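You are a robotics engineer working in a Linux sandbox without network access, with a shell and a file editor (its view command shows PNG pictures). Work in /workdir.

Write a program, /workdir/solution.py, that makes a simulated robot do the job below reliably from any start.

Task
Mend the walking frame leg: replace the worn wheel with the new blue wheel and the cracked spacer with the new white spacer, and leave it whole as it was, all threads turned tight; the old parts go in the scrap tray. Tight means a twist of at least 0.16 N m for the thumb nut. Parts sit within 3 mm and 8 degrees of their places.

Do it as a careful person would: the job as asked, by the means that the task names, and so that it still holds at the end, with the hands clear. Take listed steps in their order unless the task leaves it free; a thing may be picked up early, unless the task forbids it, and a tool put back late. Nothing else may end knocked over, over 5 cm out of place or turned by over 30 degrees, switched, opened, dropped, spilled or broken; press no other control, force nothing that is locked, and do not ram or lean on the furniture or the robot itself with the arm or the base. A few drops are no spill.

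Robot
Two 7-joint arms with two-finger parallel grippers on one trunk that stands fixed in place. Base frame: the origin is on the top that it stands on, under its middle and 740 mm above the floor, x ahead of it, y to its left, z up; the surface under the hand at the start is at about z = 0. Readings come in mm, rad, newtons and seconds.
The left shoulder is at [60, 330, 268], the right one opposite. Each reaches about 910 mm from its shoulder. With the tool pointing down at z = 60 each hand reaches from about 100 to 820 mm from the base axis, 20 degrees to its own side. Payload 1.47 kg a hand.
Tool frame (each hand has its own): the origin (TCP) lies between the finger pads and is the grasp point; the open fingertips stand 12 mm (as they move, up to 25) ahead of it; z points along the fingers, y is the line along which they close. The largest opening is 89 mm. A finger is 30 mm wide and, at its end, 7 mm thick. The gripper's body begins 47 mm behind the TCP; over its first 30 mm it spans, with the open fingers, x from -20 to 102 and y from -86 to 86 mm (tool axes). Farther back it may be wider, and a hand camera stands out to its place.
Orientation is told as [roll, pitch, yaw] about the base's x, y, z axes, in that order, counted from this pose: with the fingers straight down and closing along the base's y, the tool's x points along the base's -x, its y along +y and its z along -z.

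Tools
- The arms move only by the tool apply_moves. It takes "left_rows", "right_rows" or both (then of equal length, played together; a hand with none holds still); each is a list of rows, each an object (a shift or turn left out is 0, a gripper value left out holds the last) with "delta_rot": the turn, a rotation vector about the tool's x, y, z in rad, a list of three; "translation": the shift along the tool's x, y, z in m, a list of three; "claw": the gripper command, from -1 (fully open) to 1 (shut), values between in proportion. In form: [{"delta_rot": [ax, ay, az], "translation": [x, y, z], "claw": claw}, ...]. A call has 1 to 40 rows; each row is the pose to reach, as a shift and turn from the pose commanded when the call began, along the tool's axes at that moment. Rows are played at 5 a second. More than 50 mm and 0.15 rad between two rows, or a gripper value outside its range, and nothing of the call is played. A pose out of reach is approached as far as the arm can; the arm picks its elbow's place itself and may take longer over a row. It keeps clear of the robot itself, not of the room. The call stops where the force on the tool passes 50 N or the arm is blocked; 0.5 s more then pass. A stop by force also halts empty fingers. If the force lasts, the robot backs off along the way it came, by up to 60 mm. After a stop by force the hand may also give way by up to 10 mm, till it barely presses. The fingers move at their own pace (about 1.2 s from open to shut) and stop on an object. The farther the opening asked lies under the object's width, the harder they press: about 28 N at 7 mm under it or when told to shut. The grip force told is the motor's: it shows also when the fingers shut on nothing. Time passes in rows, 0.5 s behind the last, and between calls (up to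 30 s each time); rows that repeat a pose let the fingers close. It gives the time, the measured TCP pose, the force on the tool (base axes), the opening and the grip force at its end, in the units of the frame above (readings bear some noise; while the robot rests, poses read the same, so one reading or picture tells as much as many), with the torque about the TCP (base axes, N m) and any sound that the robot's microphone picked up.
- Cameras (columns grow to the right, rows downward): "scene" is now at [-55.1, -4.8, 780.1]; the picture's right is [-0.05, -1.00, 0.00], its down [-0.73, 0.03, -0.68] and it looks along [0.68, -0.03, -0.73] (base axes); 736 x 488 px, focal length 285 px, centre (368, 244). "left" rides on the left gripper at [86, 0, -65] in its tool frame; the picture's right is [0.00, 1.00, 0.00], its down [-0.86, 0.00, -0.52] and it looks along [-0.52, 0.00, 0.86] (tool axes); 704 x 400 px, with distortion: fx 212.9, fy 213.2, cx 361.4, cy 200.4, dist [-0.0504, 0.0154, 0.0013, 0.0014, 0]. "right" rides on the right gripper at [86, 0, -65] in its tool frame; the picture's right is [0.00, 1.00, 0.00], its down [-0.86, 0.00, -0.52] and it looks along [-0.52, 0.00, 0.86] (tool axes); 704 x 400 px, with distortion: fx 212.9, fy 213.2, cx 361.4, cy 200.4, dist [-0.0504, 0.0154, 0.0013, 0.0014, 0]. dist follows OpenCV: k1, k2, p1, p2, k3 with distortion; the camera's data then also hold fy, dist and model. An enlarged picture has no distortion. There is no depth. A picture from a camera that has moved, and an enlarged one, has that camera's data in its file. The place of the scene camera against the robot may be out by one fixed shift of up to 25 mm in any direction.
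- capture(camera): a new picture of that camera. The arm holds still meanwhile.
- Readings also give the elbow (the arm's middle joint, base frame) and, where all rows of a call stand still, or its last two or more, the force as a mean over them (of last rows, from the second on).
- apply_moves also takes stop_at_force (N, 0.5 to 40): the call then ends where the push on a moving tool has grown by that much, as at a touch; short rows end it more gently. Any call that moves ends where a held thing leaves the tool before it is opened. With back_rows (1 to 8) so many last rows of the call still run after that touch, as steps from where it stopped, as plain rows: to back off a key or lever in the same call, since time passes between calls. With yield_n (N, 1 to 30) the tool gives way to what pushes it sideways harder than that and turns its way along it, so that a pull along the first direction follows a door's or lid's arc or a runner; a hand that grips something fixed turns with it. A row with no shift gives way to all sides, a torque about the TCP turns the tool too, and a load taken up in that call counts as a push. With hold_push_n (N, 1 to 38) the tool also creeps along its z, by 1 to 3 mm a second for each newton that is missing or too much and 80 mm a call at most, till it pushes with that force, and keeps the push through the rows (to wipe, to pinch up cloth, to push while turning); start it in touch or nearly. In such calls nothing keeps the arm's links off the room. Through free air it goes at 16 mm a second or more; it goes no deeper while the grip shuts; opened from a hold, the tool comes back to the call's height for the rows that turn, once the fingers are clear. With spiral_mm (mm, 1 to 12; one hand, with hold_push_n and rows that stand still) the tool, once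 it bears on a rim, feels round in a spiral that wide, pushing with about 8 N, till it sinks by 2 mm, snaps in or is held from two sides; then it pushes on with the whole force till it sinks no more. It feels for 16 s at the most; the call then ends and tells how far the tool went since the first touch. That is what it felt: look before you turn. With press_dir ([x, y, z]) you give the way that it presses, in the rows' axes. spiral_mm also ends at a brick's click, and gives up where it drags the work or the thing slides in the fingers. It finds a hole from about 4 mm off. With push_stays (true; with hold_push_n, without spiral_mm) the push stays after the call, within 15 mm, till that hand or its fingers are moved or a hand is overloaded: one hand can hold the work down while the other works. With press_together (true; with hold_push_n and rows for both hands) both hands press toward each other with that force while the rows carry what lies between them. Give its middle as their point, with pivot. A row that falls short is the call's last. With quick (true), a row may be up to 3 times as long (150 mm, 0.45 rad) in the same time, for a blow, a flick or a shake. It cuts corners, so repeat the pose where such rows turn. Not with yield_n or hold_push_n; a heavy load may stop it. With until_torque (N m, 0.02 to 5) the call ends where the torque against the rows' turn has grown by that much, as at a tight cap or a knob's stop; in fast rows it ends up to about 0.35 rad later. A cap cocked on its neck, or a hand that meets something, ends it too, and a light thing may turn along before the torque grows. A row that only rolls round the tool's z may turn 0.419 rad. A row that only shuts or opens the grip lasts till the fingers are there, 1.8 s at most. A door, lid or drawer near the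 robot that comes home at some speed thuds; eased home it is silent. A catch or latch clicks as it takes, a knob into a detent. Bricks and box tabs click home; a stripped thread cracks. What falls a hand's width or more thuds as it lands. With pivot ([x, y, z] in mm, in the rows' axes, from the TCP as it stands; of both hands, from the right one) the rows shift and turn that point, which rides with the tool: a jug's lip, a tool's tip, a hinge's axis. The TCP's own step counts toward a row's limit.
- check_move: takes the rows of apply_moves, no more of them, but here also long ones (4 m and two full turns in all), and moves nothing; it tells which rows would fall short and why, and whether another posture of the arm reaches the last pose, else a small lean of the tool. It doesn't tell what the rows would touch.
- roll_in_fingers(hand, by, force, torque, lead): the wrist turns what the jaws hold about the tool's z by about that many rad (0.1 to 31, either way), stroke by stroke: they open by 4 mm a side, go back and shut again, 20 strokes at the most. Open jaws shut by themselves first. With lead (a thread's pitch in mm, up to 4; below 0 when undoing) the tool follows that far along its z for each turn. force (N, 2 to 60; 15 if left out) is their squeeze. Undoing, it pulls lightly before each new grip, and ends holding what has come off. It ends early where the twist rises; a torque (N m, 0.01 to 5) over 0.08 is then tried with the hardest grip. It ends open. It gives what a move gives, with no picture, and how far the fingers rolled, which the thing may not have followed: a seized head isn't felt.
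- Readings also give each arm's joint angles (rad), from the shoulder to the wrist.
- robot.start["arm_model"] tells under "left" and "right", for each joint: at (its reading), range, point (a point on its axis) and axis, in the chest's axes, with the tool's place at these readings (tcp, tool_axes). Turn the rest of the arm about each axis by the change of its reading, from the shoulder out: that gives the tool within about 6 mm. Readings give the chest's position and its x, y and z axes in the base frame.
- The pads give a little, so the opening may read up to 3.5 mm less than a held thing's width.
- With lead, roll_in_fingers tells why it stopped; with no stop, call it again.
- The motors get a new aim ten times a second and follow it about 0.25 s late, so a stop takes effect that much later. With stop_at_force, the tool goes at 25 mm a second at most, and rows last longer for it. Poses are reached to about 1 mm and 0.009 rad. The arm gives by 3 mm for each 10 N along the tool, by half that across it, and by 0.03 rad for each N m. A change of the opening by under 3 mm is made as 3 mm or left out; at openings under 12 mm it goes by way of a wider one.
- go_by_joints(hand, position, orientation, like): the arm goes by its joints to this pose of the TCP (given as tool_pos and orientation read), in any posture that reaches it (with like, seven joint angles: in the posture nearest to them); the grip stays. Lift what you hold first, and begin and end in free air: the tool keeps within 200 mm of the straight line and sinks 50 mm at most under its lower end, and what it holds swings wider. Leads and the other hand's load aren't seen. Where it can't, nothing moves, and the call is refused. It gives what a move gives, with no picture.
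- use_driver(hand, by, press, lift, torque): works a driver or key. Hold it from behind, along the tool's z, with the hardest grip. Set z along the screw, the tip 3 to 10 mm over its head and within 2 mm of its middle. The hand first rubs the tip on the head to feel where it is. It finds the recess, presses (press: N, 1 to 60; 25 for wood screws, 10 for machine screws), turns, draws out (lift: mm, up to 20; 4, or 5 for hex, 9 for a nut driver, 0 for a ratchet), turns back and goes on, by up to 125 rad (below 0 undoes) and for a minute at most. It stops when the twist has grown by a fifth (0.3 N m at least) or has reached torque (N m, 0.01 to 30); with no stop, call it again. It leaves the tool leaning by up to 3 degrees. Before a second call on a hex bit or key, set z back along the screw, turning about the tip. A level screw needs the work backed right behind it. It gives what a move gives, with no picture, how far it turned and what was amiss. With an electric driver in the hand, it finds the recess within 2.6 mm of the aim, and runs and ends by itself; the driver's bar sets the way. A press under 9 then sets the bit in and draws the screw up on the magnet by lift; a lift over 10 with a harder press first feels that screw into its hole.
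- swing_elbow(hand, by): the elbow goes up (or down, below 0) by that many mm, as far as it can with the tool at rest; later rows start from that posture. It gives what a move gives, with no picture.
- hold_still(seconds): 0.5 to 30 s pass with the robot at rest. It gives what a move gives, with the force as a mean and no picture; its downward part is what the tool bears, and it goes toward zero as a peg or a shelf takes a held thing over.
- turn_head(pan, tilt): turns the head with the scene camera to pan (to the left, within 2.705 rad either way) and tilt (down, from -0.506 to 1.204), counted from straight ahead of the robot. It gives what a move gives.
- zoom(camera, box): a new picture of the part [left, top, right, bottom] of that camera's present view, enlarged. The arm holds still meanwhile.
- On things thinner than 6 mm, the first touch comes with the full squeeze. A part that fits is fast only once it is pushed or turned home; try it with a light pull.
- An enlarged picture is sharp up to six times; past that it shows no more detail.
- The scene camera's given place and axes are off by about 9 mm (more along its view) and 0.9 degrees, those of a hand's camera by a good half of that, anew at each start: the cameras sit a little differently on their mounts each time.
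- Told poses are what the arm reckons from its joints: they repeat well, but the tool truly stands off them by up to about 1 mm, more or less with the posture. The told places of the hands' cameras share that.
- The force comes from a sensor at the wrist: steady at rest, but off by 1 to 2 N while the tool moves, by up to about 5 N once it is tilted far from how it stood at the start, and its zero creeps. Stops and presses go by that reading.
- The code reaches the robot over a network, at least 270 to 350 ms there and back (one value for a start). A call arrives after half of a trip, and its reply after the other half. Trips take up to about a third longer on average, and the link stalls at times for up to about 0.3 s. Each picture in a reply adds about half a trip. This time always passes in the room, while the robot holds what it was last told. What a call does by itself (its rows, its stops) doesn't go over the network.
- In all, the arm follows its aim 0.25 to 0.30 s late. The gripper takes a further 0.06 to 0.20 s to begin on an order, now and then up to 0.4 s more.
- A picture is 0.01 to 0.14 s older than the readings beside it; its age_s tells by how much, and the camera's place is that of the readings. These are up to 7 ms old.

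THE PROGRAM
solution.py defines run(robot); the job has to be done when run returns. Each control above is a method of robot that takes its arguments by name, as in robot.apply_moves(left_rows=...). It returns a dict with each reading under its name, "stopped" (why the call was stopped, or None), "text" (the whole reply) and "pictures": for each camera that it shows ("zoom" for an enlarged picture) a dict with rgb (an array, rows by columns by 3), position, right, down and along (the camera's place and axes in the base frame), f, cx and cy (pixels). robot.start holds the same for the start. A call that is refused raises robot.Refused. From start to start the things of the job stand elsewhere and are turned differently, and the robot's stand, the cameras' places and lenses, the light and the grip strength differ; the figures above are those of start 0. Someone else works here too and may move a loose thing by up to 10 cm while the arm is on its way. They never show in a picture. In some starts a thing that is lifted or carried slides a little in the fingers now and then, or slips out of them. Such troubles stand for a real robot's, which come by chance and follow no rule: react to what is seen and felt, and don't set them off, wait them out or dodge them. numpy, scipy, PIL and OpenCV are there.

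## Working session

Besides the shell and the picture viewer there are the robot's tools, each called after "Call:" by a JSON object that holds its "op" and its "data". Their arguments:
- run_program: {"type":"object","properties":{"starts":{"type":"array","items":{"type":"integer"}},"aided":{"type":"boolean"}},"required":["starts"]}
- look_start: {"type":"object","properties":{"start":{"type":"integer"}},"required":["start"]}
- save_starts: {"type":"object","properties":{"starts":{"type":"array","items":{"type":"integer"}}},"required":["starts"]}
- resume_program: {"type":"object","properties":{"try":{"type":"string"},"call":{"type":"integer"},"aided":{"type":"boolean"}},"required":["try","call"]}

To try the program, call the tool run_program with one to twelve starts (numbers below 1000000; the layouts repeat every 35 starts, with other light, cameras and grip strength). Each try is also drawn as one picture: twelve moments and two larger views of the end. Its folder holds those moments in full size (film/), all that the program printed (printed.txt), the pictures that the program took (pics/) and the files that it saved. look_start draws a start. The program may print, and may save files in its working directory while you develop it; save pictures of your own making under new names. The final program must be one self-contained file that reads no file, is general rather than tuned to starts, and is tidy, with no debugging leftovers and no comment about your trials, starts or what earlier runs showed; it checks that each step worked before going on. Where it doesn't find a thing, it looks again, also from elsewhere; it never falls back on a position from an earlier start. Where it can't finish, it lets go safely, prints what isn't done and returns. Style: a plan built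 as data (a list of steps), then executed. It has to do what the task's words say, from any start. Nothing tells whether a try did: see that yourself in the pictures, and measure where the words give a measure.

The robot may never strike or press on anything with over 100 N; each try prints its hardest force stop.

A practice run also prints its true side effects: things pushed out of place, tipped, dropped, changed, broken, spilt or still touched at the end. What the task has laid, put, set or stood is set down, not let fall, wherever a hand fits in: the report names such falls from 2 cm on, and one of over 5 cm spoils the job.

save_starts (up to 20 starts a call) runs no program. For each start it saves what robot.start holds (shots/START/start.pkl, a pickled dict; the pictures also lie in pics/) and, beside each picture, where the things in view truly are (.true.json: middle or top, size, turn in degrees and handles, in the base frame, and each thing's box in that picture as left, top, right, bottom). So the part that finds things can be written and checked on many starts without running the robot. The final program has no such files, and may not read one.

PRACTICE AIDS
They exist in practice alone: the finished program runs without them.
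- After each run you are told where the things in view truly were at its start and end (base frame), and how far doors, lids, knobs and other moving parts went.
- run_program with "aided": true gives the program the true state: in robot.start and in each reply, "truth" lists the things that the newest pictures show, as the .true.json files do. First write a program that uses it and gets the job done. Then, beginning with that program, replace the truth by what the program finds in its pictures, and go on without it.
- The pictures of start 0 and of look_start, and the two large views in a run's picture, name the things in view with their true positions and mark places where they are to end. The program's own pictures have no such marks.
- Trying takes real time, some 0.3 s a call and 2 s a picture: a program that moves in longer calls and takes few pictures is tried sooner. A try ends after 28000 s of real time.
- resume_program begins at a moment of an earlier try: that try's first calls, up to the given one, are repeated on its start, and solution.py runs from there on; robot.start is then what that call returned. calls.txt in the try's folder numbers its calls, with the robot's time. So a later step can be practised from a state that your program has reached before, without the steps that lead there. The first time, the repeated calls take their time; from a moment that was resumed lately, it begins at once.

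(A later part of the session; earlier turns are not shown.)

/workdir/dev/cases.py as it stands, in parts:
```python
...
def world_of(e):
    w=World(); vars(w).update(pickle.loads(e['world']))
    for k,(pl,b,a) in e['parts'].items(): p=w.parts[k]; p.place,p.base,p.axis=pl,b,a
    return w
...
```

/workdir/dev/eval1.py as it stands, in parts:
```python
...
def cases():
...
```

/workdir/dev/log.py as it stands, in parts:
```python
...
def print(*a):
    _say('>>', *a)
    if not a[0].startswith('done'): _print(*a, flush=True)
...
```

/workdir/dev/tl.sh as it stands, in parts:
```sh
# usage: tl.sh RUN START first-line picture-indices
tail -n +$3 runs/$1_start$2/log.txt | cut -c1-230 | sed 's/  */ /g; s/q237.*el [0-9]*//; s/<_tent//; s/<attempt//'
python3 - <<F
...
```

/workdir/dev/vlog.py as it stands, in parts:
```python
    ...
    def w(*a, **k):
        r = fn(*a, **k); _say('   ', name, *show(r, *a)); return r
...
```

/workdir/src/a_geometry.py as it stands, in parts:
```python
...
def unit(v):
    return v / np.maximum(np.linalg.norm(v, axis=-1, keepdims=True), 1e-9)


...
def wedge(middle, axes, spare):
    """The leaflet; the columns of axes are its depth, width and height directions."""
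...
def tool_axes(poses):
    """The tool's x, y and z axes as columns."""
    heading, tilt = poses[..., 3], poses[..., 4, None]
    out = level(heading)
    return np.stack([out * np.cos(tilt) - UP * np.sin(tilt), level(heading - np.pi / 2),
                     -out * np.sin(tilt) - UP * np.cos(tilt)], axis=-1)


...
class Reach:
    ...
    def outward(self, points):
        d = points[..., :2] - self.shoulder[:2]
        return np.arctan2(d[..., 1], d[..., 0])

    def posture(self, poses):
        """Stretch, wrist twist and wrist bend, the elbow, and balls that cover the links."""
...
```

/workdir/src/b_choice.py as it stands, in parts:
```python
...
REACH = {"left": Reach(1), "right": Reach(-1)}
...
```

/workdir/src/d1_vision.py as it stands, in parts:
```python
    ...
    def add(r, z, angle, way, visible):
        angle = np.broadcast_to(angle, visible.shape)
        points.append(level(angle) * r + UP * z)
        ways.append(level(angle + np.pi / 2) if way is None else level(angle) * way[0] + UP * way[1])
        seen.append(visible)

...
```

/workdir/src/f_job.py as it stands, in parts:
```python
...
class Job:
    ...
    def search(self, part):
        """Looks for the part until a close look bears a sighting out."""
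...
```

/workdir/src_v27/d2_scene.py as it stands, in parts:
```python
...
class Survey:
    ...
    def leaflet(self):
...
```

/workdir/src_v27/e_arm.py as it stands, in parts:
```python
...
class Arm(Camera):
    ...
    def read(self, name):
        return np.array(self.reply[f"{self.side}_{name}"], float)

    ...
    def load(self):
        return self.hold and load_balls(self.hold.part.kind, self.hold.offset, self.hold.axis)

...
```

View /workdir/m.png

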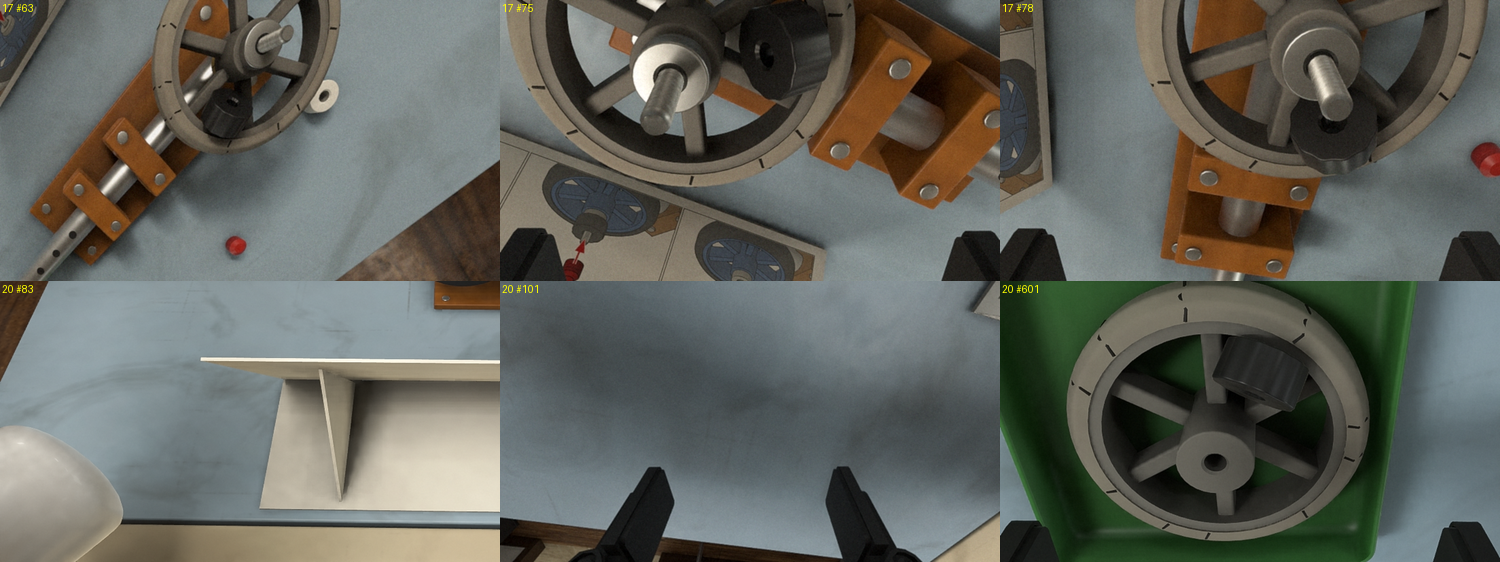

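```bash
cd /workdir && f(){ sed 's/  */ /g; s/q237.*el [0-9]*//; s/<_dropping_go//; s/ F \[.*\] Mz [-0-9.]*//' | cut -c1-${1:-190}; }; echo == 0; grep -n -A60 "worn wheel slipped" runs/031_start0/log.txt | grep -E "choose|find_part.* (20|80) |>>" | f | head -8; echo == 8;  grep -n -A400 "white spacer slipped" runs/031_start8/log.txt | grep -v " 135 \| 62.5 \| 117.0 " | f 200 | sed -n '1,70p'
```

```text
== 0
107: >> the worn wheel slipped out of the fingers
161- find_part #152 worn wheel [ 804. -132. 0.] 20 [(0.42, [803.0, -132.2, 19.0], 1), (0.3, [803.3, -131.5, 29.0], 1)] None
162- find_part #153 worn wheel [ 804. -132. 0.] 20 [(0.43, [803.2, -132.2, 19.0], 1), (0.29, [802.7, -131.9, 29.0], 1)] None
165- choose_rescue worn wheel [ 802.02 -130.62 22.17] [ 0.09 -0.09 0.99] None
166- >> no hand can bring the worn wheel to the tray for now
167- >> done: lift off the worn wheel
== 8
131: >> the white spacer slipped out of the fingers
132- #118 t488 r open_to<recover [586.4 -6.4 198.4 2.55 0.52] gap 45.5 
133- #119 t489 r rise<rise_clear [586.4 -6.5 199. 2.55 0.52] gap 45.5 
134- #120 t492 r go [475.6 -72.3 339.9 2.66 0. ] gap 88.9 
135- find_on_axle #121 white spacer 0.04 [590.76 -10.11 128.75] ('true', [450.0, 367.0, 11.0], 'tilt', 90)
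152- #138 t529 r go [477.6 -73.4 339.6 0.02 0. ] gap 88.9 
153- #139 t532 r go [477.2 -73.4 339.9 -1.55 -0. ] gap 88.9 
154- find_on_axle #140 white spacer 0.08 [591.58 -10.25 129.75] ('true', [450.0, 367.0, 11.0], 'tilt', 90)
166- #152 t556 r go [427.1 157.3 175. 1.02 -0. ] gap 88.9 
167- #153 t560 r go [407.3 278.2 116.2 2.33 -0. ] gap 88.9  the right forearm leant on something, up to 49 N hardest press of base, trunk or arm so far: 48 N stops so far: 1 stopped in row 10 (right h
168- >> the arm did not get through
169- #154 t562 r open_to<recover [407.5 278.3 117.4 2.33 -0. ] gap 88.9  the right forearm leant on something, up to 10 N hardest press of base, trunk or arm so far: 48 N stops so far: 1
170- choose_rescue white spacer [452.81 370.41 12. ] [-1. -0.08 0. ] left [462.34 371.2 30.72 0.08 0.52] -> [755.64 85.26 30.7 0.47 -0.52] bench cost 225
171- #155 t567 r go [302.7 96.2 368.8 1.05 0. ] gap 88.9  the right forearm leant on something, up to 9 N hardest press of base, trunk or arm so far: 48 N stops so far: 1
172- #156 t570 r unfold<park [ 251.1 -559.9 399.7 -0.88 -0. ] gap 88.9  hardest press of base, trunk or arm so far: 48 N stops so far: 1
173- #157 t573 l unfold<call_out [546.9 381.8 370. 0.1 -0. ] gap 88.9  hardest press of base, trunk or arm so far: 48 N stops so far: 1
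174- #158 t578 l go [516.1 139.8 158.1 -0.39 0. ] gap 88.9  hardest press of base, trunk or arm so far: 48 N stops so far: 1
175- #160 t582 l go [516.3 141. 157.1 0.91 0. ] gap 88.9  hardest press of base, trunk or arm so far: 48 N stops so far: 1
176- #162 t585 l go [514.8 141.3 71.9 0.91 -0. ] gap 88.9  hardest press of base, trunk or arm so far: 48 N stops so far: 1
177- #164 t588 l go [515.9 141.6 71.7 -0.4 -0.01] gap 88.9  hardest press of base, trunk or arm so far: 48 N stops so far: 1
178- #166 t592 l go [515.8 140.5 72.5 -1.69 0. ] gap 88.9  hardest press of base, trunk or arm so far: 48 N stops so far: 1
179- #168 t595 l go [515.9 142.7 156.9 -1.69 -0. ] gap 88.9  hardest press of base, trunk or arm so far: 48 N stops so far: 1
180- solve_mount end cap 6 [ 3.88 -4.99 0.95] [-0.49 -0.08 -0.12] [515.75 140.98 0. ] 3.6 ('true', [515.0, 141.0, 9.0], 'tilt', 0)
181- #170 t600 l go [462.8 370.1 78.6 0.09 0.52] gap 37.6  hardest press of base, trunk or arm so far: 48 N stops so far: 1
182- find_part #171 white spacer [453. 370. 0.] 20 [(0.44, [452.4, 366.6, 12.0], 0), (0.35, [453.4, 367.5, 12.0], 0)] ('true', [450.0, 367.0, 11.0], 'tilt', 90)
183- find_part #172 white spacer [452. 367. 0.] 20 [(0.47, [452.6, 366.8, 12.0], 0), (0.47, [452.6, 366.8, 12.0], 0)] ('true', [450.0, 367.0, 11.0], 'tilt', 90)
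184- #173 t604 l grip<take [461.9 367.7 58.2 0.08 0.52] gap 37.6  hardest press of base, trunk or arm so far: 48 N stops so far: 1
185- #174 t607 l grip<take [461.5 367.8 30.4 0.08 0.52] gap 37.6  hardest press of base, trunk or arm so far: 48 N stops so far: 1
186- #175 t609 l open_to<grip [461.6 367.8 30.7 0.08 0.52] gap 22.4  hardest press of base, trunk or arm so far: 48 N stops so far: 1
187- #176 t612 l rise<take [462.1 367.8 78.2 0.08 0.52] gap 22.4  hardest press of base, trunk or arm so far: 48 N stops so far: 1
188- #177 t619 l go [755.8 85.4 78.8 0.47 -0.52] gap 22.4  hardest press of base, trunk or arm so far: 48 N stops so far: 1
189- #178 t621 l feel_down<set_down [755. 84.7 41.7 0.47 -0.52] gap 22.4  hardest press of base, trunk or arm so far: 48 N stops so far: 1
190- #179 t623 l feel_down<set_down [756. 84.6 33.2 0.48 -0.52] gap 22.4  hardest press of base, trunk or arm so far: 48 N stops so far: 1 stopped in row 7 (left hand): the force on the tool changed b
191- #180 t625 l open_to<let_go [755.9 84.6 33.1 0.48 -0.52] gap 46.4  hardest press of base, trunk or arm so far: 48 N stops so far: 1
192- #181 t627 l rise<let_go [755.8 85.5 81.3 0.48 -0.53] gap 46.4  hardest press of base, trunk or arm so far: 48 N stops so far: 1
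193- find_part #182 white spacer [766. 90. 0.] 20 [(0.75, [766.4, 89.3, 8.0], 1), (0.75, [766.4, 89.3, 8.0], 1)] ('true', [766.0, 89.0, 8.0], 'tilt', 0)
194- choose_transfer white spacer left [761.11 85.52 30.91 -2.53 0.52] -> [585.25 -13.11 82.91 -2.57 0.52] axle cost 59
195- #183 t634 l go [715.4 83.8 118.7 -2.09 0.3 ] gap 46.4  hardest press of base, trunk or arm so far: 48 N stops so far: 1
196- #184 t636 l go [762.2 85.8 79.1 -2.53 0.52] gap 46.4  hardest press of base, trunk or arm so far: 48 N stops so far: 1
197- find_part #185 white spacer [766. 89. 0.] 20 [(0.59, [764.7, 88.4, 8.0], 1), (0.59, [764.6, 88.6, 8.0], 1)] ('true', [766.0, 89.0, 8.0], 'tilt', 0)
198- #186 t640 l grip<take [758.6 84.3 49.9 -2.53 0.52] gap 46.4  hardest press of base, trunk or arm so far: 48 N stops so far: 1
199- #187 t642 l grip<take [759.2 84.6 30.6 -2.53 0.53] gap 46.4  hardest press of base, trunk or arm so far: 48 N stops so far: 1
200- #188 t644 l open_to<grip [759.2 84.5 30.9 -2.53 0.53] gap 0.0  hardest press of base, trunk or arm so far: 48 N stops so far: 1
201- >> the fingers missed the white spacer
202- #189 t646 l open_to<recover [759.2 84.5 30.8 -2.53 0.53] gap 40.0  hardest press of base, trunk or arm so far: 48 N stops so far: 1
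203- #190 t648 l rise<rise_clear [759.1 84.3 61.6 -2.53 0.53] gap 40.0  hardest press of base, trunk or arm so far: 48 N stops so far: 1
204- choose_transfer white spacer left [759.39 84.65 30.91 -2.53 0.52] -> [585.25 -13.11 82.91 -2.57 0.52] axle cost 60
205- #191 t650 l go [759.6 84.8 78.1 -2.53 0.52] gap 46.0  hardest press of base, trunk or arm so far: 48 N stops so far: 1
206- find_part #192 white spacer [765. 88. 0.] 20 [] ('true', [768.0, 155.0, 8.0], 'tilt', 0)
207- find_part #193 white spacer [765. 88. 0.] 80 [(0.47, [767.4, 154.6, 8.0], 1), (0.47, [767.4, 154.6, 8.0], 1)] ('true', [768.0, 155.0, 8.0], 'tilt', 0)
208- find_part #194 white spacer [767. 155. 0.] 20 [(0.49, [767.4, 154.5, 8.0], 1), (0.49, [767.4, 154.5, 8.0], 1)] ('true', [768.0, 155.0, 8.0], 'tilt', 0)
209- >> the white spacer is not as it was
210- choose_transfer white spacer left [762.39 150.33 30.91 -2.44 0.52] -> [586.05 -14.12 82.91 -2.37 0.52] axle cost 35
211- #195 t655 l go [762. 150.1 78.4 -2.44 0.52] gap 46.0  hardest press of base, trunk or arm so far: 48 N stops so far: 1
212- find_part #196 white spacer [767. 155. 0.] 20 [(0.58, [766.8, 154.6, 8.0], 1), (0.58, [766.8, 154.6, 8.0], 1)] ('true', [768.0, 155.0, 8.0], 'tilt', 0)
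213- #197 t659 l grip<take [762.8 150.9 51.3 -2.44 0.52] gap 46.0  hardest press of base, trunk or arm so far: 48 N stops so far: 1
214- #198 t661 l grip<take [761.5 150.4 30. -2.45 0.52] gap 46.0  hardest press of base, trunk or arm so far: 48 N stops so far: 1
215- #199 t662 l settle<grip [761.3 150.4 31.3 -2.45 0.52] gap 46.0  hardest press of base, trunk or arm so far: 48 N stops so far: 1
216- #200 t664 l open_to<grip [761.2 150.4 31. -2.45 0.52] gap 23.5  hardest press of base, trunk or arm so far: 48 N stops so far: 1
217- #201 t667 l rise<take [761.2 150. 78.8 -2.45 0.52] gap 23.5  hardest press of base, trunk or arm so far: 48 N stops so far: 1
218- #202 t671 l go [609.5 8.4 194.8 -2.38 0.53] gap 0.0  hardest press of base, trunk or arm so far: 48 N stops so far: 1 stopped in row 16 (left hand): the held thing left the tool; the commanded po
219: >> the white spacer slipped out of the fingers
220- #203 t673 l open_to<recover [609.4 8.3 194.8 -2.38 0.53] gap 46.0  hardest press of base, trunk or arm so far: 48 N stops so far: 1
221- #204 t675 l rise<rise_clear [609.4 8.5 200. -2.38 0.53] gap 46.0  hardest press of base, trunk or arm so far: 48 N stops so far: 1
222- #205 t680 l go [529.5 54. 288.7 0.12 0.19] gap 88.4  hardest press of base, trunk or arm so far: 48 N stops so far: 1
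223- #206 t684 l go [482.8 83.9 339.7 1.57 -0. ] gap 88.4  hardest press of base, trunk or arm so far: 48 N stops so far: 1
224- find_on_axle #207 white spacer 0.07 [591.51 -9.14 82.75] ('true', [654.0, 2.0, 11.0], 'tilt', 90)
230- #213 t700 l go [656.3 -0.2 87.4 -0.5 -0. ] gap 88.4  hardest press of base, trunk or arm so far: 48 N stops so far: 1
231- find_part #214 white spacer [656. 0. 0.] 20 [(0.47, [655.6, 1.2, 12.0], 0), (0.2, [658.6, 1.6, 12.0], 0)] ('true', [654.0, 2.0, 11.0], 'tilt', 90)
232- choose_rescue white spacer [655.6 1.19 12. ] [-0.34 0.94 0. ] left [654.38 4.6 36.43 -1.23 -0.52] -> [423.2 322.69 28.46 -1.17 0.52] bench cost 328
```

```bash
cd /workdir && sed -n '152,153p;166,171p' runs/031_start8/log.txt | sed 's/  */ /g' | cut -c1-160; grep -l "leant" runs/0{25,27,28,31}_start*/log.txt; f(){ sed 's/  */ /g; s/q237.*el [0-9]*//; s/<_dropping_go//; s/ F \[.*\] Mz [-0-9.]*//; s/hardest press.*far: 1//' | cut -c1-${1:-190}; }; sed -n '232,275p' runs/031_start8/log.txt | f 170 | grep -v "rise\|open_to<rec"; echo == 18; grep -A120 "thumb nut slipped" runs/031_start18/log.txt | grep -v " 135 \| 62.5 \| 117.0 " | f 180 | sed -n '8,26p'
```

```text
 #138 t529 r go<_dropping_go [477.6 -73.4 339.6 0.02 0. ] F [ 0. -0.3 0.4] Mz 0.02 gap 88.9 q237 [0.05 0.56 0.55] el 7
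 #139 t532 r go<_dropping_go [477.2 -73.4 339.9 -1.55 -0. ] F [ 0.2 -0.3 0.1] Mz 0.03 gap 88.9 q237 [0.04 0.5 2.12] el 5
 #152 t556 r go<_dropping_go [427.1 157.3 175. 1.02 -0. ] F [ 0.1 -0.2 0.1] Mz 0.02 gap 88.9 q237 [0.68 0.85 0.21] el 91
 #153 t560 r go<_dropping_go [407.3 278.2 116.2 2.33 -0. ] F [-0.3 -0.4 0.1] Mz 0.02 gap 88.9 q237 [ 1.11 0.86 -1. ] el 64 the right forearm leant on something,
 >> the arm did not get through
 #154 t562 r open_to<recover [407.5 278.3 117.4 2.33 -0. ] F [0.1 0. 0.3] Mz 0.02 gap 88.9 q237 [ 1.11 0.86 -1. ] el 63 the right forearm leant on something, up
 choose_rescue white spacer [452.81 370.41 12. ] [-1. -0.08 0. ] left [462.34 371.2 30.72 0.08 0.52] -> [755.64 85.26 30.7 0.47 -0.52] bench cost 225
 #155 t567 r go<_dropping_go [302.7 96.2 368.8 1.05 0. ] F [-0.2 0.3 0.5] Mz 0.02 gap 88.9 q237 [0.1 1. 0.06] el 20 the right forearm leant on something, up to 
runs/025_start4/log.txt
runs/031_start5/log.txt
runs/031_start8/log.txt
 choose_rescue white spacer [655.6 1.19 12. ] [-0.34 0.94 0. ] left [654.38 4.6 36.43 -1.23 -0.52] -> [423.2 322.69 28.46 -1.17 0.52] bench cost 328
 #215 t706 l go [654.7 4.4 83.8 -1.23 -0.52] gap 37.2  
 find_part #216 white spacer [656. 1. 0.] 20 [(0.57, [655.4, 1.6, 12.0], 0), (0.29, [652.5, 0.6, 12.0], 0)] ('true', [654.0, 2.0, 11.0], 'tilt', 90)
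 #217 t709 l grip<take [654.1 4.6 64.1 -1.23 -0.52] gap 37.2  
 #218 t712 l grip<take [653.9 5.6 40.5 -1.22 -0.52] gap 37.2   stopped in row 10 (left hand): the force on the tool changed by as much as was asked; the commanded pose no
 >> the fingers met something over the white spacer
 choose_rescue white spacer [655.38 1.63 12. ] [-0.31 0.95 0. ] left [654.25 5.07 36.43 1.89 0.52] -> [748.58 81.65 28.46 0.47 -0.52] bench cost 341
 #221 t722 l go [488.5 95.7 369.4 -0.5 -0.01] gap 40.5  
 #222 t724 l unfold<travel [490.1 95. 369.9 -0.5 0. ] gap 40.5  
 #223 t729 l go [655.2 4.9 85.3 1.9 0.53] gap 37.2  
 find_part #224 white spacer [655. 2. 0.] 20 [(0.37, [654.6, 2.7, 12.0], 0), (0.2, [651.6, 13.1, 8.0], 1)] ('true', [654.0, 2.0, 11.0], 'tilt', 90)
 #225 t732 l grip<take [653.3 6.6 63.4 1.88 0.52] gap 37.2  
 #226 t736 l grip<take [653.8 6.9 40.5 1.88 0.51] gap 37.6   stopped in row 9 (left hand): the force on the tool changed by as much as was asked; the commanded pose now l
 >> the fingers met something over the white spacer
 choose_rescue white spacer [654.6 2.72 12. ] [-0.29 0.96 0. ] right [655.64 -0.74 36.43 -1.28 0.52] -> [687.21 71.49 28.46 1.39 -0.52] bench cost 351
 #229 t745 l go [490. 96.5 369.7 -0.5 -0. ] gap 40.5  
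 #230 t747 l unfold<park [249.1 560.5 399.9 0.88 -0. ] gap 40.5  
 #231 t750 r unfold<call_out [491.2 -94.7 369.4 0.5 0. ] gap 88.9  
 #232 t756 r go [656.1 -1.9 86.3 -1.28 0.51] gap 37.6  
 find_part #233 white spacer [655. 3. 0.] 20 [(0.56, [655.3, 0.6, 12.0], 0), (0.3, [651.5, 2.7, 12.0], 0)] ('true', [654.0, 2.0, 11.0], 'tilt', 90)
 #234 t759 r grip<take [655.9 -3.8 63.7 -1.28 0.53] gap 37.6  
 #235 t763 r grip<take [657.4 -2.6 40.4 -1.28 0.52] gap 37.6   stopped in row 10 (right hand): the force on the tool changed by as much as was asked; the commanded pose n
 >> the fingers met something over the white spacer
 choose_rescue white spacer [655.32 0.63 12. ] [-0.29 0.96 0. ] right [656.36 -2.84 36.43 1.86 -0.52] -> [323.2 248.4 28.46 2.71 0.52] bench cost 323
 #238 t773 r go [631.8 -40.1 174.4 1.24 -0.39] gap 36.3  
 #239 t777 r go [657.2 -3.3 84.1 1.86 -0.52] gap 36.3  
 find_part #240 white spacer [655. 1. 0.] 20 [(0.58, [655.1, 2.0, 12.0], 0), (0.35, [656.6, 2.8, 12.0], 0)] ('true', [654.0, 2.0, 11.0], 'tilt', 90)
 #241 t780 r grip<take [655.3 -1.8 63.6 1.86 -0.52] gap 36.3  
 #242 t783 r grip<take [656.5 -1.9 40.4 1.86 -0.52] gap 36.7   stopped in row 10 (right hand): the force on the tool changed by as much as was asked; the commanded pose n
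 >> the fingers met something over the white spacer
 #245 t792 r go [488. -91.3 370.2 0.5 -0. ] gap 39.6  
 #246 t795 r unfold<park [ 250.9 -560. 399.7 -0.88 -0. ] gap 39.6  
 >> not done: fit the white spacer; fit the blue wheel; refit the steel collar; screw the thumb nut on tight; press the end cap on; leave the worn wheel in the scrap tray
 >> real s 1133
== 18
 find_on_axle #338 thumb nut 0.24 [540.03 -10.83 126.25] ('true', [610.0, -58.0, 8.0], 'tilt', 0)
 #339 t1001 r go [539.6 -10.1 194.7 -1.41 -0. ] gap 54.0 
 #340 t1003 r grip<tighten_nut [538.8 -11. 172.3 -1.41 0. ] gap 54.0 
 #341 t1005 r grip<tighten_nut [539.6 -10.4 152.9 -1.42 -0. ] gap 54.0 
 #342 t1007 r open_to<grip [539.9 -10.3 153. -1.42 -0. ] gap 7.6 
 >> the fingers missed the thumb nut
 #343 t1009 r open_to<recover [539.9 -10.3 153. -1.42 -0. ] gap 40.5 
 #344 t1012 r rise<rise_clear [539.8 -10.4 200.2 -1.42 -0. ] gap 40.5 
 #345 t1013 r go [539.1 -10.2 193.6 -1.42 0. ] gap 53.2 
 #346 t1015 r grip<tighten_nut [539.4 -11.3 172.3 -1.41 -0.01] gap 53.2 
 #347 t1018 r grip<tighten_nut [539.1 -10.1 153.2 -1.42 0. ] gap 53.2 
 #348 t1020 r open_to<grip [540. -10. 153. -1.42 0. ] gap 7.6 
 >> the fingers missed the thumb nut
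 #349 t1021 r open_to<recover [539. -10. 153.1 -1.42 0. ] gap 40.5 
 #350 t1024 r rise<rise_clear [538.9 -10.4 199.9 -1.42 0. ] gap 40.5 
 #351 t1025 r go [539.3 -10.1 193.8 -1.41 0. ] gap 53.2 
 #352 t1027 r grip<tighten_nut [539.1 -10.1 173. -1.42 0. ] gap 53.2 
 #353 t1029 r grip<tighten_nut [539.2 -10.5 153.1 -1.41 -0.01] gap 53.2 
 #354 t1031 r open_to<grip [540.1 -10.4 153.2 -1.41 -0.01] gap 7.6 
```

```bash
cd /workdir && cat > /tmp/el.py <<'F'
import re,glob,numpy as np
R=[]
for f in glob.glob('/workdir/runs/02[578]_start*/log.txt')+glob.glob('/workdir/runs/031_start*/log.txt'):
    for l in open(f):
        m=re.search(r'#(\d+) t\d+ ([lr]) (\S+) \[(.*?)\].*q237 \[(.*?)\] el (\d+)',l)
        if m and 'look_round' not in m[3]:
            p=np.array(m[4].split(),float); sg=1 if m[2]=='l' else -1
            a=-sg*np.arctan2(p[1]-330*sg,p[0]-60); r=np.hypot(p[1]-330*sg,p[0]-60)
            R.append((a,r,int(m[6]),p[4],abs(float(m[5].split()[1])),'leant' in l))
R=np.array(R)
for lo in np.arange(-1,1.3,0.1):
    s=R[(R[:,0]>=lo)&(R[:,0]<lo+.1)]
    if len(s): print(f'{lo:.1f} n {len(s)} el med {np.median(s[:,2]):.0f} p95 {np.percentile(s[:,2],95):.0f} max {s[:,2].max():.0f} leant {s[:,5].sum():.0f}')
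F
python3 /tmp/el.py; grep -B3 -m1 "leant" runs/031_start5/log.txt | sed 's/  */ /g' | cut -c1-220;  grep -B2 -m1 "leant" runs/025_start4/log.txt | sed 's/  */ /g' | cut -c1-220; grep -B12 -m1 "leant" runs/031_start5/log.txt | grep -E "#[0-9]+ t|choose" | sed 's/  */ /g' | cut -c1-160
```

```text
-0.9 n 196 el med 4 p95 5 max 7 leant 0
-0.5 n 9 el med 28 p95 47 max 57 leant 0
-0.4 n 41 el med 7 p95 41 max 68 leant 0
-0.3 n 123 el med 8 p95 33 max 49 leant 0
-0.2 n 223 el med 7 p95 39 max 52 leant 0
-0.1 n 316 el med 6 p95 27 max 68 leant 0
-0.0 n 302 el med 9 p95 36 max 46 leant 0
0.1 n 496 el med 9 p95 44 max 138 leant 0
0.2 n 868 el med 11 p95 45 max 129 leant 0
0.3 n 1222 el med 13 p95 59 max 77 leant 0
0.4 n 2065 el med 19 p95 44 max 133 leant 0
0.5 n 1982 el med 14 p95 63 max 132 leant 0
0.6 n 989 el med 16 p95 63 max 102 leant 0
0.7 n 615 el med 20 p95 67 max 84 leant 1
0.8 n 237 el med 21 p95 55 max 109 leant 5
0.9 n 80 el med 23 p95 74 max 91 leant 0
1.0 n 121 el med 33 p95 37 max 64 leant 3
1.1 n 14 el med 24 p95 28 max 31 leant 0
1.2 n 4 el med 46 p95 47 max 47 leant 0
 #146 t555 r grip<take [566.5 163.7 39.3 0.77 0. ] F [0.1 0.8 0.3] Mz 0.0 gap 46.1 q237 [1.16 0.45 0.15] el 34
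 #147 t557 r grip<take [565. 164. 26.7 0.77 -0.01] F [0.1 0.6 0.4] Mz 0.01 gap 46.1 q237 [1.16 0.45 0.17] el 37
 #148 t558 r settle<grip [565.5 163.3 26.5 0.77 -0. ] F [0. 0.8 0.2] Mz 0.0 gap 46.1 q237 [1.17 0.44 0.16] el 35
 #149 t559 r open_to<grip [565.7 163.4 26.9 0.77 -0. ] F [0. 0.6 0.3] Mz 0.0 gap 24.1 q237 [1.17 0.44 0.16] el 35 the right forearm leant on something, up to 5 N
 find_part #183 blue wheel [572. 254. 0.] 20 [(0.57, [571.8, 254.7, 19.0], 1), (0.14, [595.3, 229.2, 19.0], 1)] ('true', [573.0, 255.0, 19.0], 'tilt', 0)
 #184 t623 r grip<take [572.5 242.3 71. 1.65 -0.78] F [ 0. -1.1 0.2] Mz 0.01 gap 51.5 q237 [ 1.19 0.82 -1.12] el 109
 #185 t625 r grip<take [574.9 243.8 58. 1.65 -0.79] F [-0.1 -1.2 0.2] Mz 0.0 gap 51.5 q237 [ 1.22 0.82 -1.14] el 107 the right forearm leant on something, up to 24 N
 #139 t539 r feel_down<thread_on [ 639.6 -110.1 117.9 -0.64 -0.26] F [-0.6 -0.1 0.1] Mz 0.02 gap 29.3 q237 [0.54 0.18 1.35] el 20 stopped in row 23 (right hand)
 #140 t540 r press_down<thread_on [ 639.7 -110. 117.9 -0.64 -0.26] F [-2.5 -0.8 4.8] Mz 0.03 gap 29.3 q237 [0.54 0.18 1.35] el 19
 #141 t543 r open_to<let_go [ 639.6 -110.1 117.8 -0.64 -0.26] F [-0.1 0.1 0. ] Mz 0.03 gap 51.9 q237 [0.54 0.18 1.35] el 19
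 #142 t546 r rise<let_go [ 639.2 -109.9 213.8 -0.64 -0.26] F [ 0. -0.1 -0.1] Mz 0.02 gap 51.9 q237 [0.43 0.21 1.26] el 18
 choose_transfer steel collar right [566.02 163.6 26.8 0.77 0. ] -> [ 639.74 -110.71 132.8 0.76 0. ] axle cost 38
 #144 t551 r go<_dropping_go [565.7 162.9 73.3 0.77 0.01] F [0.1 1.4 0.3] Mz -0.01 gap 46.1 q237 [1.13 0.46 0.15] el 32
 #146 t555 r grip<take [566.5 163.7 39.3 0.77 0. ] F [0.1 0.8 0.3] Mz 0.0 gap 46.1 q237 [1.16 0.45 0.15] el 34
 #147 t557 r grip<take [565. 164. 26.7 0.77 -0.01] F [0.1 0.6 0.4] Mz 0.01 gap 46.1 q237 [1.16 0.45 0.17] el 37
 #148 t558 r settle<grip [565.5 163.3 26.5 0.77 -0. ] F [0. 0.8 0.2] Mz 0.0 gap 46.1 q237 [1.17 0.44 0.16] el 35
 #149 t559 r open_to<grip [565.7 163.4 26.9 0.77 -0. ] F [0. 0.6 0.3] Mz 0.0 gap 24.1 q237 [1.17 0.44 0.16] el 35 the right forearm leant on something, up to 5 
```

```bash
cd /workdir && cat dev/cases.py | head -40; cat dev/plan2.py; sed -n 150,152p runs/031_start5/calls.txt | cut -c1-300
```

```text
exec(open('/workdir/dev/data.py').read())
def world_of(e):
    w=World(); vars(w).update(pickle.loads(e['world']))
    for k,(pl,b,a) in e['parts'].items(): p=w.parts[k]; p.place,p.base,p.axis=pl,b,a
    return w
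def drop_cases():
    out=[]
    for d in sorted(glob.glob('/workdir/runs/026_start*')):
        for e in entries(d):
            if e['why'][1]=='_drop':
                lost=[n for n,(pl,b,a) in e['parts'].items() if pl=='bench']
                name=[n for n in ('white spacer','end cap','thumb nut','steel collar') if e['parts'][n][0]=='bench'][-1]
                t=e['truth'].get(name)
                if t and t['centre'][2]>0: out.append((e,name,t))
    return out
exec(open('/workdir/dev/data.py').read())
import time,sys
WS=pickle.load(open('/workdir/dev/worlds.pkl','rb'))
STEPS=[('end cap','bench'),('thumb nut','bench'),('steel collar','bench'),('worn wheel','tray'),('cracked spacer','tray'),('white spacer','axle'),('blue wheel','axle'),('steel collar','axle'),('thumb nut','axle'),('end cap','axle')]
def world_for(s):
    v,T=WS[s]; w=World(); vars(w).update(pickle.loads(pickle.dumps(v)))
    sh=at_height(T['worn wheel']['centre'],0)-w.axle
    w.set_axle(w.axle+sh); w.leaflet=(w.leaflet[0]+sh*0.9,w.leaflet[1]); w.bare_spots=(w.bare_spots[0]+sh,w.bare_spots[1]); w.tray=(w.tray[0]+sh,w.tray[1])
    for n in NEW_PARTS: w.parts[n].base=at_height(T[n]['centre'],0)
    return w
if __name__=='__main__':
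  for s in [int(a) for a in sys.argv[1:]] or sorted(WS):
    try: w=world_for(s)
    except KeyError as k: print(s,'no truth',k); continue
    t0=time.time(); out=[]
    d={k:np.linalg.norm(w.axle[:2]-r.shoulder[:2]) for k,r in REACH.items()}; worker=min(d,key=d.get)
    sc={k:0 if k==worker else 40 for k in d}
    try:
        for n,pl in STEPS:
            p=w.parts[n]; o=n[:1]+n.split()[1][0]+':'
            for k in range(3):
                if p.place==pl: break
                t=choose_transfer(w,p,pl,sc)
                if t is None: raise Trouble('none')
                sc={k:0 if k==t.side else 40 for k in d}; tilt=t.take[4]
                a=raised(t.take,lift_from(w,p,p.base)); b=raised(t.put,lift_from(w,p,t.spot)); p.place='hand'
                way=REACH[t.side].route(a,b,w.solids(),p.kind.width,load_balls(p.kind,grip_offset(p.kind,tilt),-downward(tilt)))
                o+=f"{t.side[0].upper()}{np.degrees(tilt):.0f}/{t.cost:.0f}"+('>' if t.place!=pl else '')
                p.place=t.place; p.base=t.spot
            out.append(o)
    except Trouble as e: out.append('TROUBLE '+n+' '+str(e))
    print(s,' '.join(out[3:7]+[o for o in out[7:] if 'TROUB' in o or '>' in o]),'%.0fs'%(time.time()-t0),flush=True)
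150 562.3 s apply_moves
151 568.1 s apply_moves
152 568.5 s zoom
```

```bash
cd /workdir && cat > /tmp/lean.py <<'F'
exec(open('/workdir/dev/cases.py').read())
import re
# model's link clearance to the leaflet for each logged pose, against 'leant'
rows=[]
for d in glob.glob('/workdir/runs/02[578]_start*')+glob.glob('/workdir/runs/031_start*'):
    try:
        L=pickle.load(open(d+'/log.pkl','rb')); w=world_of(L[min(20,len(L)-1)])
    except Exception as e: continue
    if w.leaflet is None: continue
    dist=wedge(*w.leaflet,spare=0)
    for l in open(d+'/log.txt'):
        m=re.search(r'#(\d+) t\d+ ([lr]) (\S+) \[(.*?)\].*q237 \[(.*?)\] el (\d+)',l)
        if m and 'look_round' not in m[3] and 'unfold' not in m[3]:
            p=np.array(m[4].split(),float); R=REACH['left' if m[2]=='l' else 'right']
            _,_,_,_,links,rad=R.posture(p[None]); c=dist(links[0])-rad
            rows.append((c.min(),c.argmin(),int(m[6]),'leant' in l,d[-11:],m[1],p,m[5]))
rows.sort(key=lambda r:r[0]); seen=set()
for r in rows:
    k=(r[4],tuple((r[6][:2]/30).round()))
    if (r[3] or (k not in seen and len(seen)<16)): seen.add(k); print(round(r[0]),*r[1:])
F
python3 /tmp/lean.py | cut -c1-150
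```

```text
19 1 7 False /031_start5 198 [ 544.8  -134.7    29.9     0.63   -0.26]  0.92 -0.07  1.62
21 0 12 False /031_start2 107 [454.9  -31.6   29.7   -0.36  -0.26] 0.37 0.12 1.56
22 0 6 False /025_start2 99 [456.   -30.7   30.    -0.36  -0.26] 0.37 0.07 1.54
23 0 31 False /031_start0 83 [437.7  116.7   79.7   -0.43  -0.41] 0.55 0.27 1.9 
23 4 3 False 028_start17 1017 [ 662.7  -194.4    87.4    -0.72   -0.39] 1.14 0.04 0.02
25 4 0 False 028_start21 271 [ 843.9  -134.5    52.2     0.25   -0.52]  1.13  0.01 -0.01
27 6 26 False 027_start10 125 [809.9  -41.7   30.6   -2.43   0.52]  1.21 -0.28  2.37
29 4 0 False 028_start21 248 [ 842.4  -135.1    54.7     0.24   -0.52]  1.12  0.01 -0.01
29 1 7 False /031_start5 197 [ 544.8  -135.6    49.      0.63   -0.26]  0.89 -0.07  1.62
29 2 2 False 028_start22 167 [555.2  115.8   31.3    2.13   0.52]  1.1  -0.03 -1.06
30 1 36 False 031_start21 337 [389.6  238.4   45.9    1.04  -0.01] 0.87 0.29 0.14
31 7 29 False 027_start14 104 [662.4  102.3   30.8   -1.57   0.52] 1.06 0.26 1.8 
32 4 10 False 028_start17 665 [ 708.7  -132.6    85.8    -0.62   -0.4 ] 1.12 0.13 0.05
34 4 16 False 027_start63 122 [802.1    3.6   31.1    2.38   0.52]  1.24 -0.19  2.43
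34 2 51 False /031_start5 116 [574.9   63.1   30.6    2.04   0.52]  1.08  0.5  -0.86
35 7 11 False 025_start11 50 [614.9   90.5   27.6    0.65   0.01] 1.07 0.12 0.05
44 2 35 True /031_start5 149 [565.7  163.4   26.9    0.77  -0.  ] 1.17 0.44 0.16
52 6 107 True /025_start4 188 [575.4  244.6   58.7    1.65  -0.79]  1.23  0.82 -1.14
52 6 107 True /025_start4 187 [575.5  244.2   58.3    1.65  -0.79]  1.22  0.82 -1.14
52 6 108 True /025_start4 186 [574.7  243.8   57.1    1.65  -0.78]  1.22  0.82 -1.14
53 6 107 True /025_start4 185 [574.9  243.8   58.     1.65  -0.79]  1.22  0.82 -1.14
67 8 107 True /025_start4 189 [574.6  244.2   96.6    1.65  -0.79]  1.15  0.84 -1.11
73 1 64 True /031_start8 153 [407.3  278.2  116.2    2.33  -0.  ]  1.11  0.86 -1.  
74 1 63 True /031_start8 154 [407.5  278.3  117.4    2.33  -0.  ]  1.11  0.86 -1.  
240 7 20 True /031_start8 155 [302.7   96.2  368.8    1.05   0.  ] 0.1  1.   0.06
```

```bash
cd /workdir && cat > /tmp/fk.py <<'F'
exec(open('/workdir/dev/cases.py').read())
S=pickle.load(open(sorted(glob.glob('/workdir/shots/*/start.pkl'))[0],'rb')); M=S['arm_model']['right']
J=M['joints'] if 'joints' in M else None
if J is None: print(M)
def fk(q):
    P=[np.array(j['point'],float) for j in J]+[np.array(M['tcp'],float)]; A=[np.array(j['axis'],float) for j in J]; T=np.array(M['tool_axes'],float)
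    for i,j in enumerate(J):
        R=Rotation.from_rotvec(unit(A[i])*(q[i]-j['at'])).as_matrix()
        for k in range(i+1,8): P[k]=P[i]+R@(P[k]-P[i])
        for k in range(i+1,7): A[k]=R@A[k]
        T=T@R.T
    return np.array(P)+[0,0,268],A,T
for run,p,q237 in (('031_start5',[565.7,163.4,26.9,.77,0],[1.17,.44,.16]),('031_start5',[574.9,63.1,30.6,2.04,.52],[1.08,.5,-.86]),('025_start4',[575.4,244.6,58.7,1.65,-.79],[1.23,.82,-1.14]),('031_start8',[407.3,278.2,116.2,2.33,0],[1.11,.86,-1]),('031_start5',[544.8,-134.7,29.9,.63,-.26],[.92,-.07,1.62])):
    p=np.array(p); L=pickle.load(open(f'runs/{run}/log.pkl','rb')); w=world_of(L[20]); dist=wedge(*w.leaflet,spare=0)
    def err(q):
        P,A,T=fk(q); return np.r_[P[7]-p[:3],100*(T.T-tool_axes(p)).ravel(),300*(q[[1,2,6]]-q237)]
    r=least_squares(err,[REACH['right'].outward(p),q237[0],q237[1],1,0,1,q237[2]]); P,A,T=fk(r.x)
    print(run,round(r.cost),r.x,'leaflet',w.leaflet[0]); print('  elbow',P[3],'q5pt',P[4],'wrist',P[5],'ax5',A[4])
    pts=P[5]+np.outer([0,-70,-140,-210,-280],A[4]*np.sign(A[4]@(P[5]-P[3]))); print('  true d',dist(np.vstack([pts,P[3]])))
    _,_,_,el,links,rad=REACH['right'].posture(p[None]); print('  model d',dist(links[0])[[0,1,2,3,5]],'elbow',el[0],'wrist',links[0,0])
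F
python3 /tmp/fk.py | cut -c1-400
```

```text
{'at': [1.29992, -0.84858, -0.67387, 2.11813, -0.49393, 1.72805, -2.41466], 'range': [[-3.05433, 3.05433], [-2.02458, 2.05949], [-3.05433, 3.05433], [-0.05236, 3.15905], [-3.05433, 3.05433], [-1.65806, 3.10669], [-3.05433, 3.05433]], 'point': [[60.0, -330.0, 0.0], [60.0, -330.0, 0.0], [1.2, -541.8, 193.7], [40.0, -524.5, 224.5], [308.6, -333.4, 345.6], [308.6, -333.4, 345.6], [365.2, -282.7, 248.6Traceback (most recent call last):
  File "/tmp/fk.py", line 17, in <module>
    r=least_squares(err,[REACH['right'].outward(p),q237[0],q237[1],1,0,1,q237[2]]); P,A,T=fk(r.x)
    return func(*args, **kwargs)
    vector_fun = VectorFunction(
        fun_wrapped,
    ...<6 lines>...
        workers=workers
    )
    self._update_fun()
    ~~~~~~~~~~~~~~~~^^
    self.f = self.fun_wrapped(xp_copy(self.x))
             ~~~~~~~~~~~~~~~~^^^^^^^^^^^^^^^^^
    return np.atleast_1d(self.fun(x))
                         ~~~~~~~~^^^
    return self.f(x, *self.args, **self.kwargs)
           ~~~~~~^^^^^^^^^^^^^^^^^^^^^^^^^^^^^^
  File "/tmp/fk.py", line 16, in err
    P,A,T=fk(q); return np.r_[P[7]-p[:3],100*(T.T-tool_axes(p)).ravel(),300*(q[[1,2,6]]-q237)]
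          ~~^^^
  File "/tmp/fk.py", line 6, in fk
    P=[np.array(j['point'],float) for j in J]+[np.array(M['tcp'],float)]; A=[np.array(j['axis'],float) for j in J]; T=np.array(M['tool_axes'],float)
                                           ^
TypeError: 'NoneType' object is not iterable
```

```bash
cd /workdir && python3 - <<'F'
s=open('/tmp/fk.py').read()
s=s.replace("J=M['joints'] if 'joints' in M else None","J=[dict(at=a,point=p,axis=x) for a,p,x in zip(M['at'],M['point'],M['axis'])]")
open('/tmp/fk.py','w').write(s)
F
python3 /tmp/fk.py | cut -c1-200
```

```text
031_start5 0 [ 0.58  1.17  0.44  0.86 -0.44  1.18  0.16] leaflet [ 417.5  -116.25    0.  ]
  elbow [ 289.73 -154.28  338.55] q5pt [520.75 102.15 273.74] wrist [520.75 102.15 273.74] ax5 [ 0.55  0.74 -0.38]
  true d [154.08 131.24 108.76 100.44 115.01 103.87]
  model d [146.79 119.39  95.58  98.75 126.23] elbow [ 265.44 -129.55  346.86] wrist [511.3  110.33 273.9 ]
031_start5 0 [ 0.55  1.08  0.5   1.08 -0.93  1.41 -0.86] leaflet [ 417.5  -116.25    0.  ]
  elbow [ 286.31 -162.94  365.49] q5pt [487.83 108.18 269.5 ] wrist [487.83 108.18 269.5 ] ax5 [ 0.45  0.77 -0.46]
  true d [124.19 109.79  98.69 106.91 132.56 126.77]
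  model d [114.43  94.22  85.77 110.37 159.47] elbow [ 249.86 -129.34  378.89] wrist [478.21 112.   265.22]
025_start4 0 [ 0.24  1.23  0.82  1.21 -0.08  0.5  -1.14] leaflet [288.75   8.75   0.  ]
  elbow [ 330.71 -224.36  332.66] q5pt [522.86  42.93 210.32] wrist [522.86  42.93 210.32] ax5 [ 0.37  0.79 -0.48]
  true d [224.34 218.62 212.91 207.19 201.48 121.68]
  model d [229.97 212.84 195.72 178.66 112.67] elbow [ 269.6 -145.6  371.3] wrist [513.47  68.95 237.86]
031_start8 3 [ 0.69  1.11  0.86  0.89 -0.77  1.38 -1.  ] leaflet [366.25 -66.25   0.  ]
  elbow [ 250.03 -123.29  366.92] q5pt [386.18 200.39 362.09] wrist [386.18 200.39 362.09] ax5 [ 0.24  0.96 -0.18]
  true d [151.73 135.65 134.22 137.98 146.53 120.87]
  model d [148.04 128.27 137.75 159.6  166.43] elbow [195.81 -92.17 384.62] wrist [369.61 212.2  363.2 ]
031_start5 2171 [ 0.12  0.83 -0.09  1.65 -2.18 -0.71  1.65] leaflet [ 417.5  -116.25    0.  ]
  elbow [ 310.71 -304.37  426.49] q5pt [ 582.27 -302.33  203.83] wrist [ 582.27 -302.33  203.83] ax5 [ 0.61 -0.01 -0.79]
  true d [150.96 141.41 131.85 132.11 164.08 172.82]
  model d [ 40.89  54.   110.39 176.16 299.96] elbow [ 209.08 -268.57  518.21] wrist [ 420.09 -181.62  251.33]
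```

```bash
cd /workdir && cat >> /tmp/fk.py <<'F'
    g=np.array([(dist(P[3]+e)-dist(P[3]-e))/2 for e in np.eye(3)]); to=-unit(g)*dist(P[3]); ax4=A[3]; f=A[4]*np.sign(A[4]@(P[5]-P[3]))
    print('  to leaflet in elbow frame (axis4, forearm, normal)',to@ax4,to@f,to@np.cross(ax4,f),'axis4',ax4, 'world',to)
F
python3 /tmp/fk.py | grep "to leaf" | cut -c1-200
```

```text
  to leaflet in elbow frame (axis4, forearm, normal) -72.12589204771263 71.54555673739246 21.654890490049116 axis4 [-0.63  0.67  0.39] world [ 73.22   4.47 -73.55]
  to leaflet in elbow frame (axis4, forearm, normal) -89.60022306883252 84.2449067415278 30.76697634996425 axis4 [-0.65  0.63  0.42] world [  77.15    4.71 -100.49]
  to leaflet in elbow frame (axis4, forearm, normal) 6.7189411501665495 14.271076363212233 120.65376999878124 axis4 [-0.4   0.6   0.69] world [-98.46  23.11 -67.66]
  to leaflet in elbow frame (axis4, forearm, normal) -110.75136384809336 39.714941767133645 27.681053988722137 axis4 [-0.67  0.29  0.68] world [  64.63    6.69 -101.92]
  to leaflet in elbow frame (axis4, forearm, normal) 10.506305410979609 165.05951315491026 50.127170571449 axis4 [-0.06  1.   -0.07] world [  61.44    3.75 -161.49]
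```

```bash
cd /workdir && ls runs/031_start5/film | head -20; python3 - <<'F'
from PIL import Image
import glob
F=sorted(glob.glob('/workdir/runs/031_start5/film/*.png')); ims=[Image.open(f).convert('RGB') for f in F]
print(len(F),ims[0].size)
w,h=ims[0].size; s=700/w; w,h=int(w*s),int(h*s)
T=Image.new('RGB',(2*w,h))
for i,k in enumerate((5,6)): T.paste(ims[k].resize((w,h)),(i*w,0))
T.save('/workdir/m.png')
F
```

```text
00_0s.png
01_20s.png
02_44s.png
03_68s.png
04_92s.png
05_236s.png
06_337s.png
07_427s.png
08_533s.png
09_664s.png
10_780s.png
11_999s.png
12 (640, 400)
```

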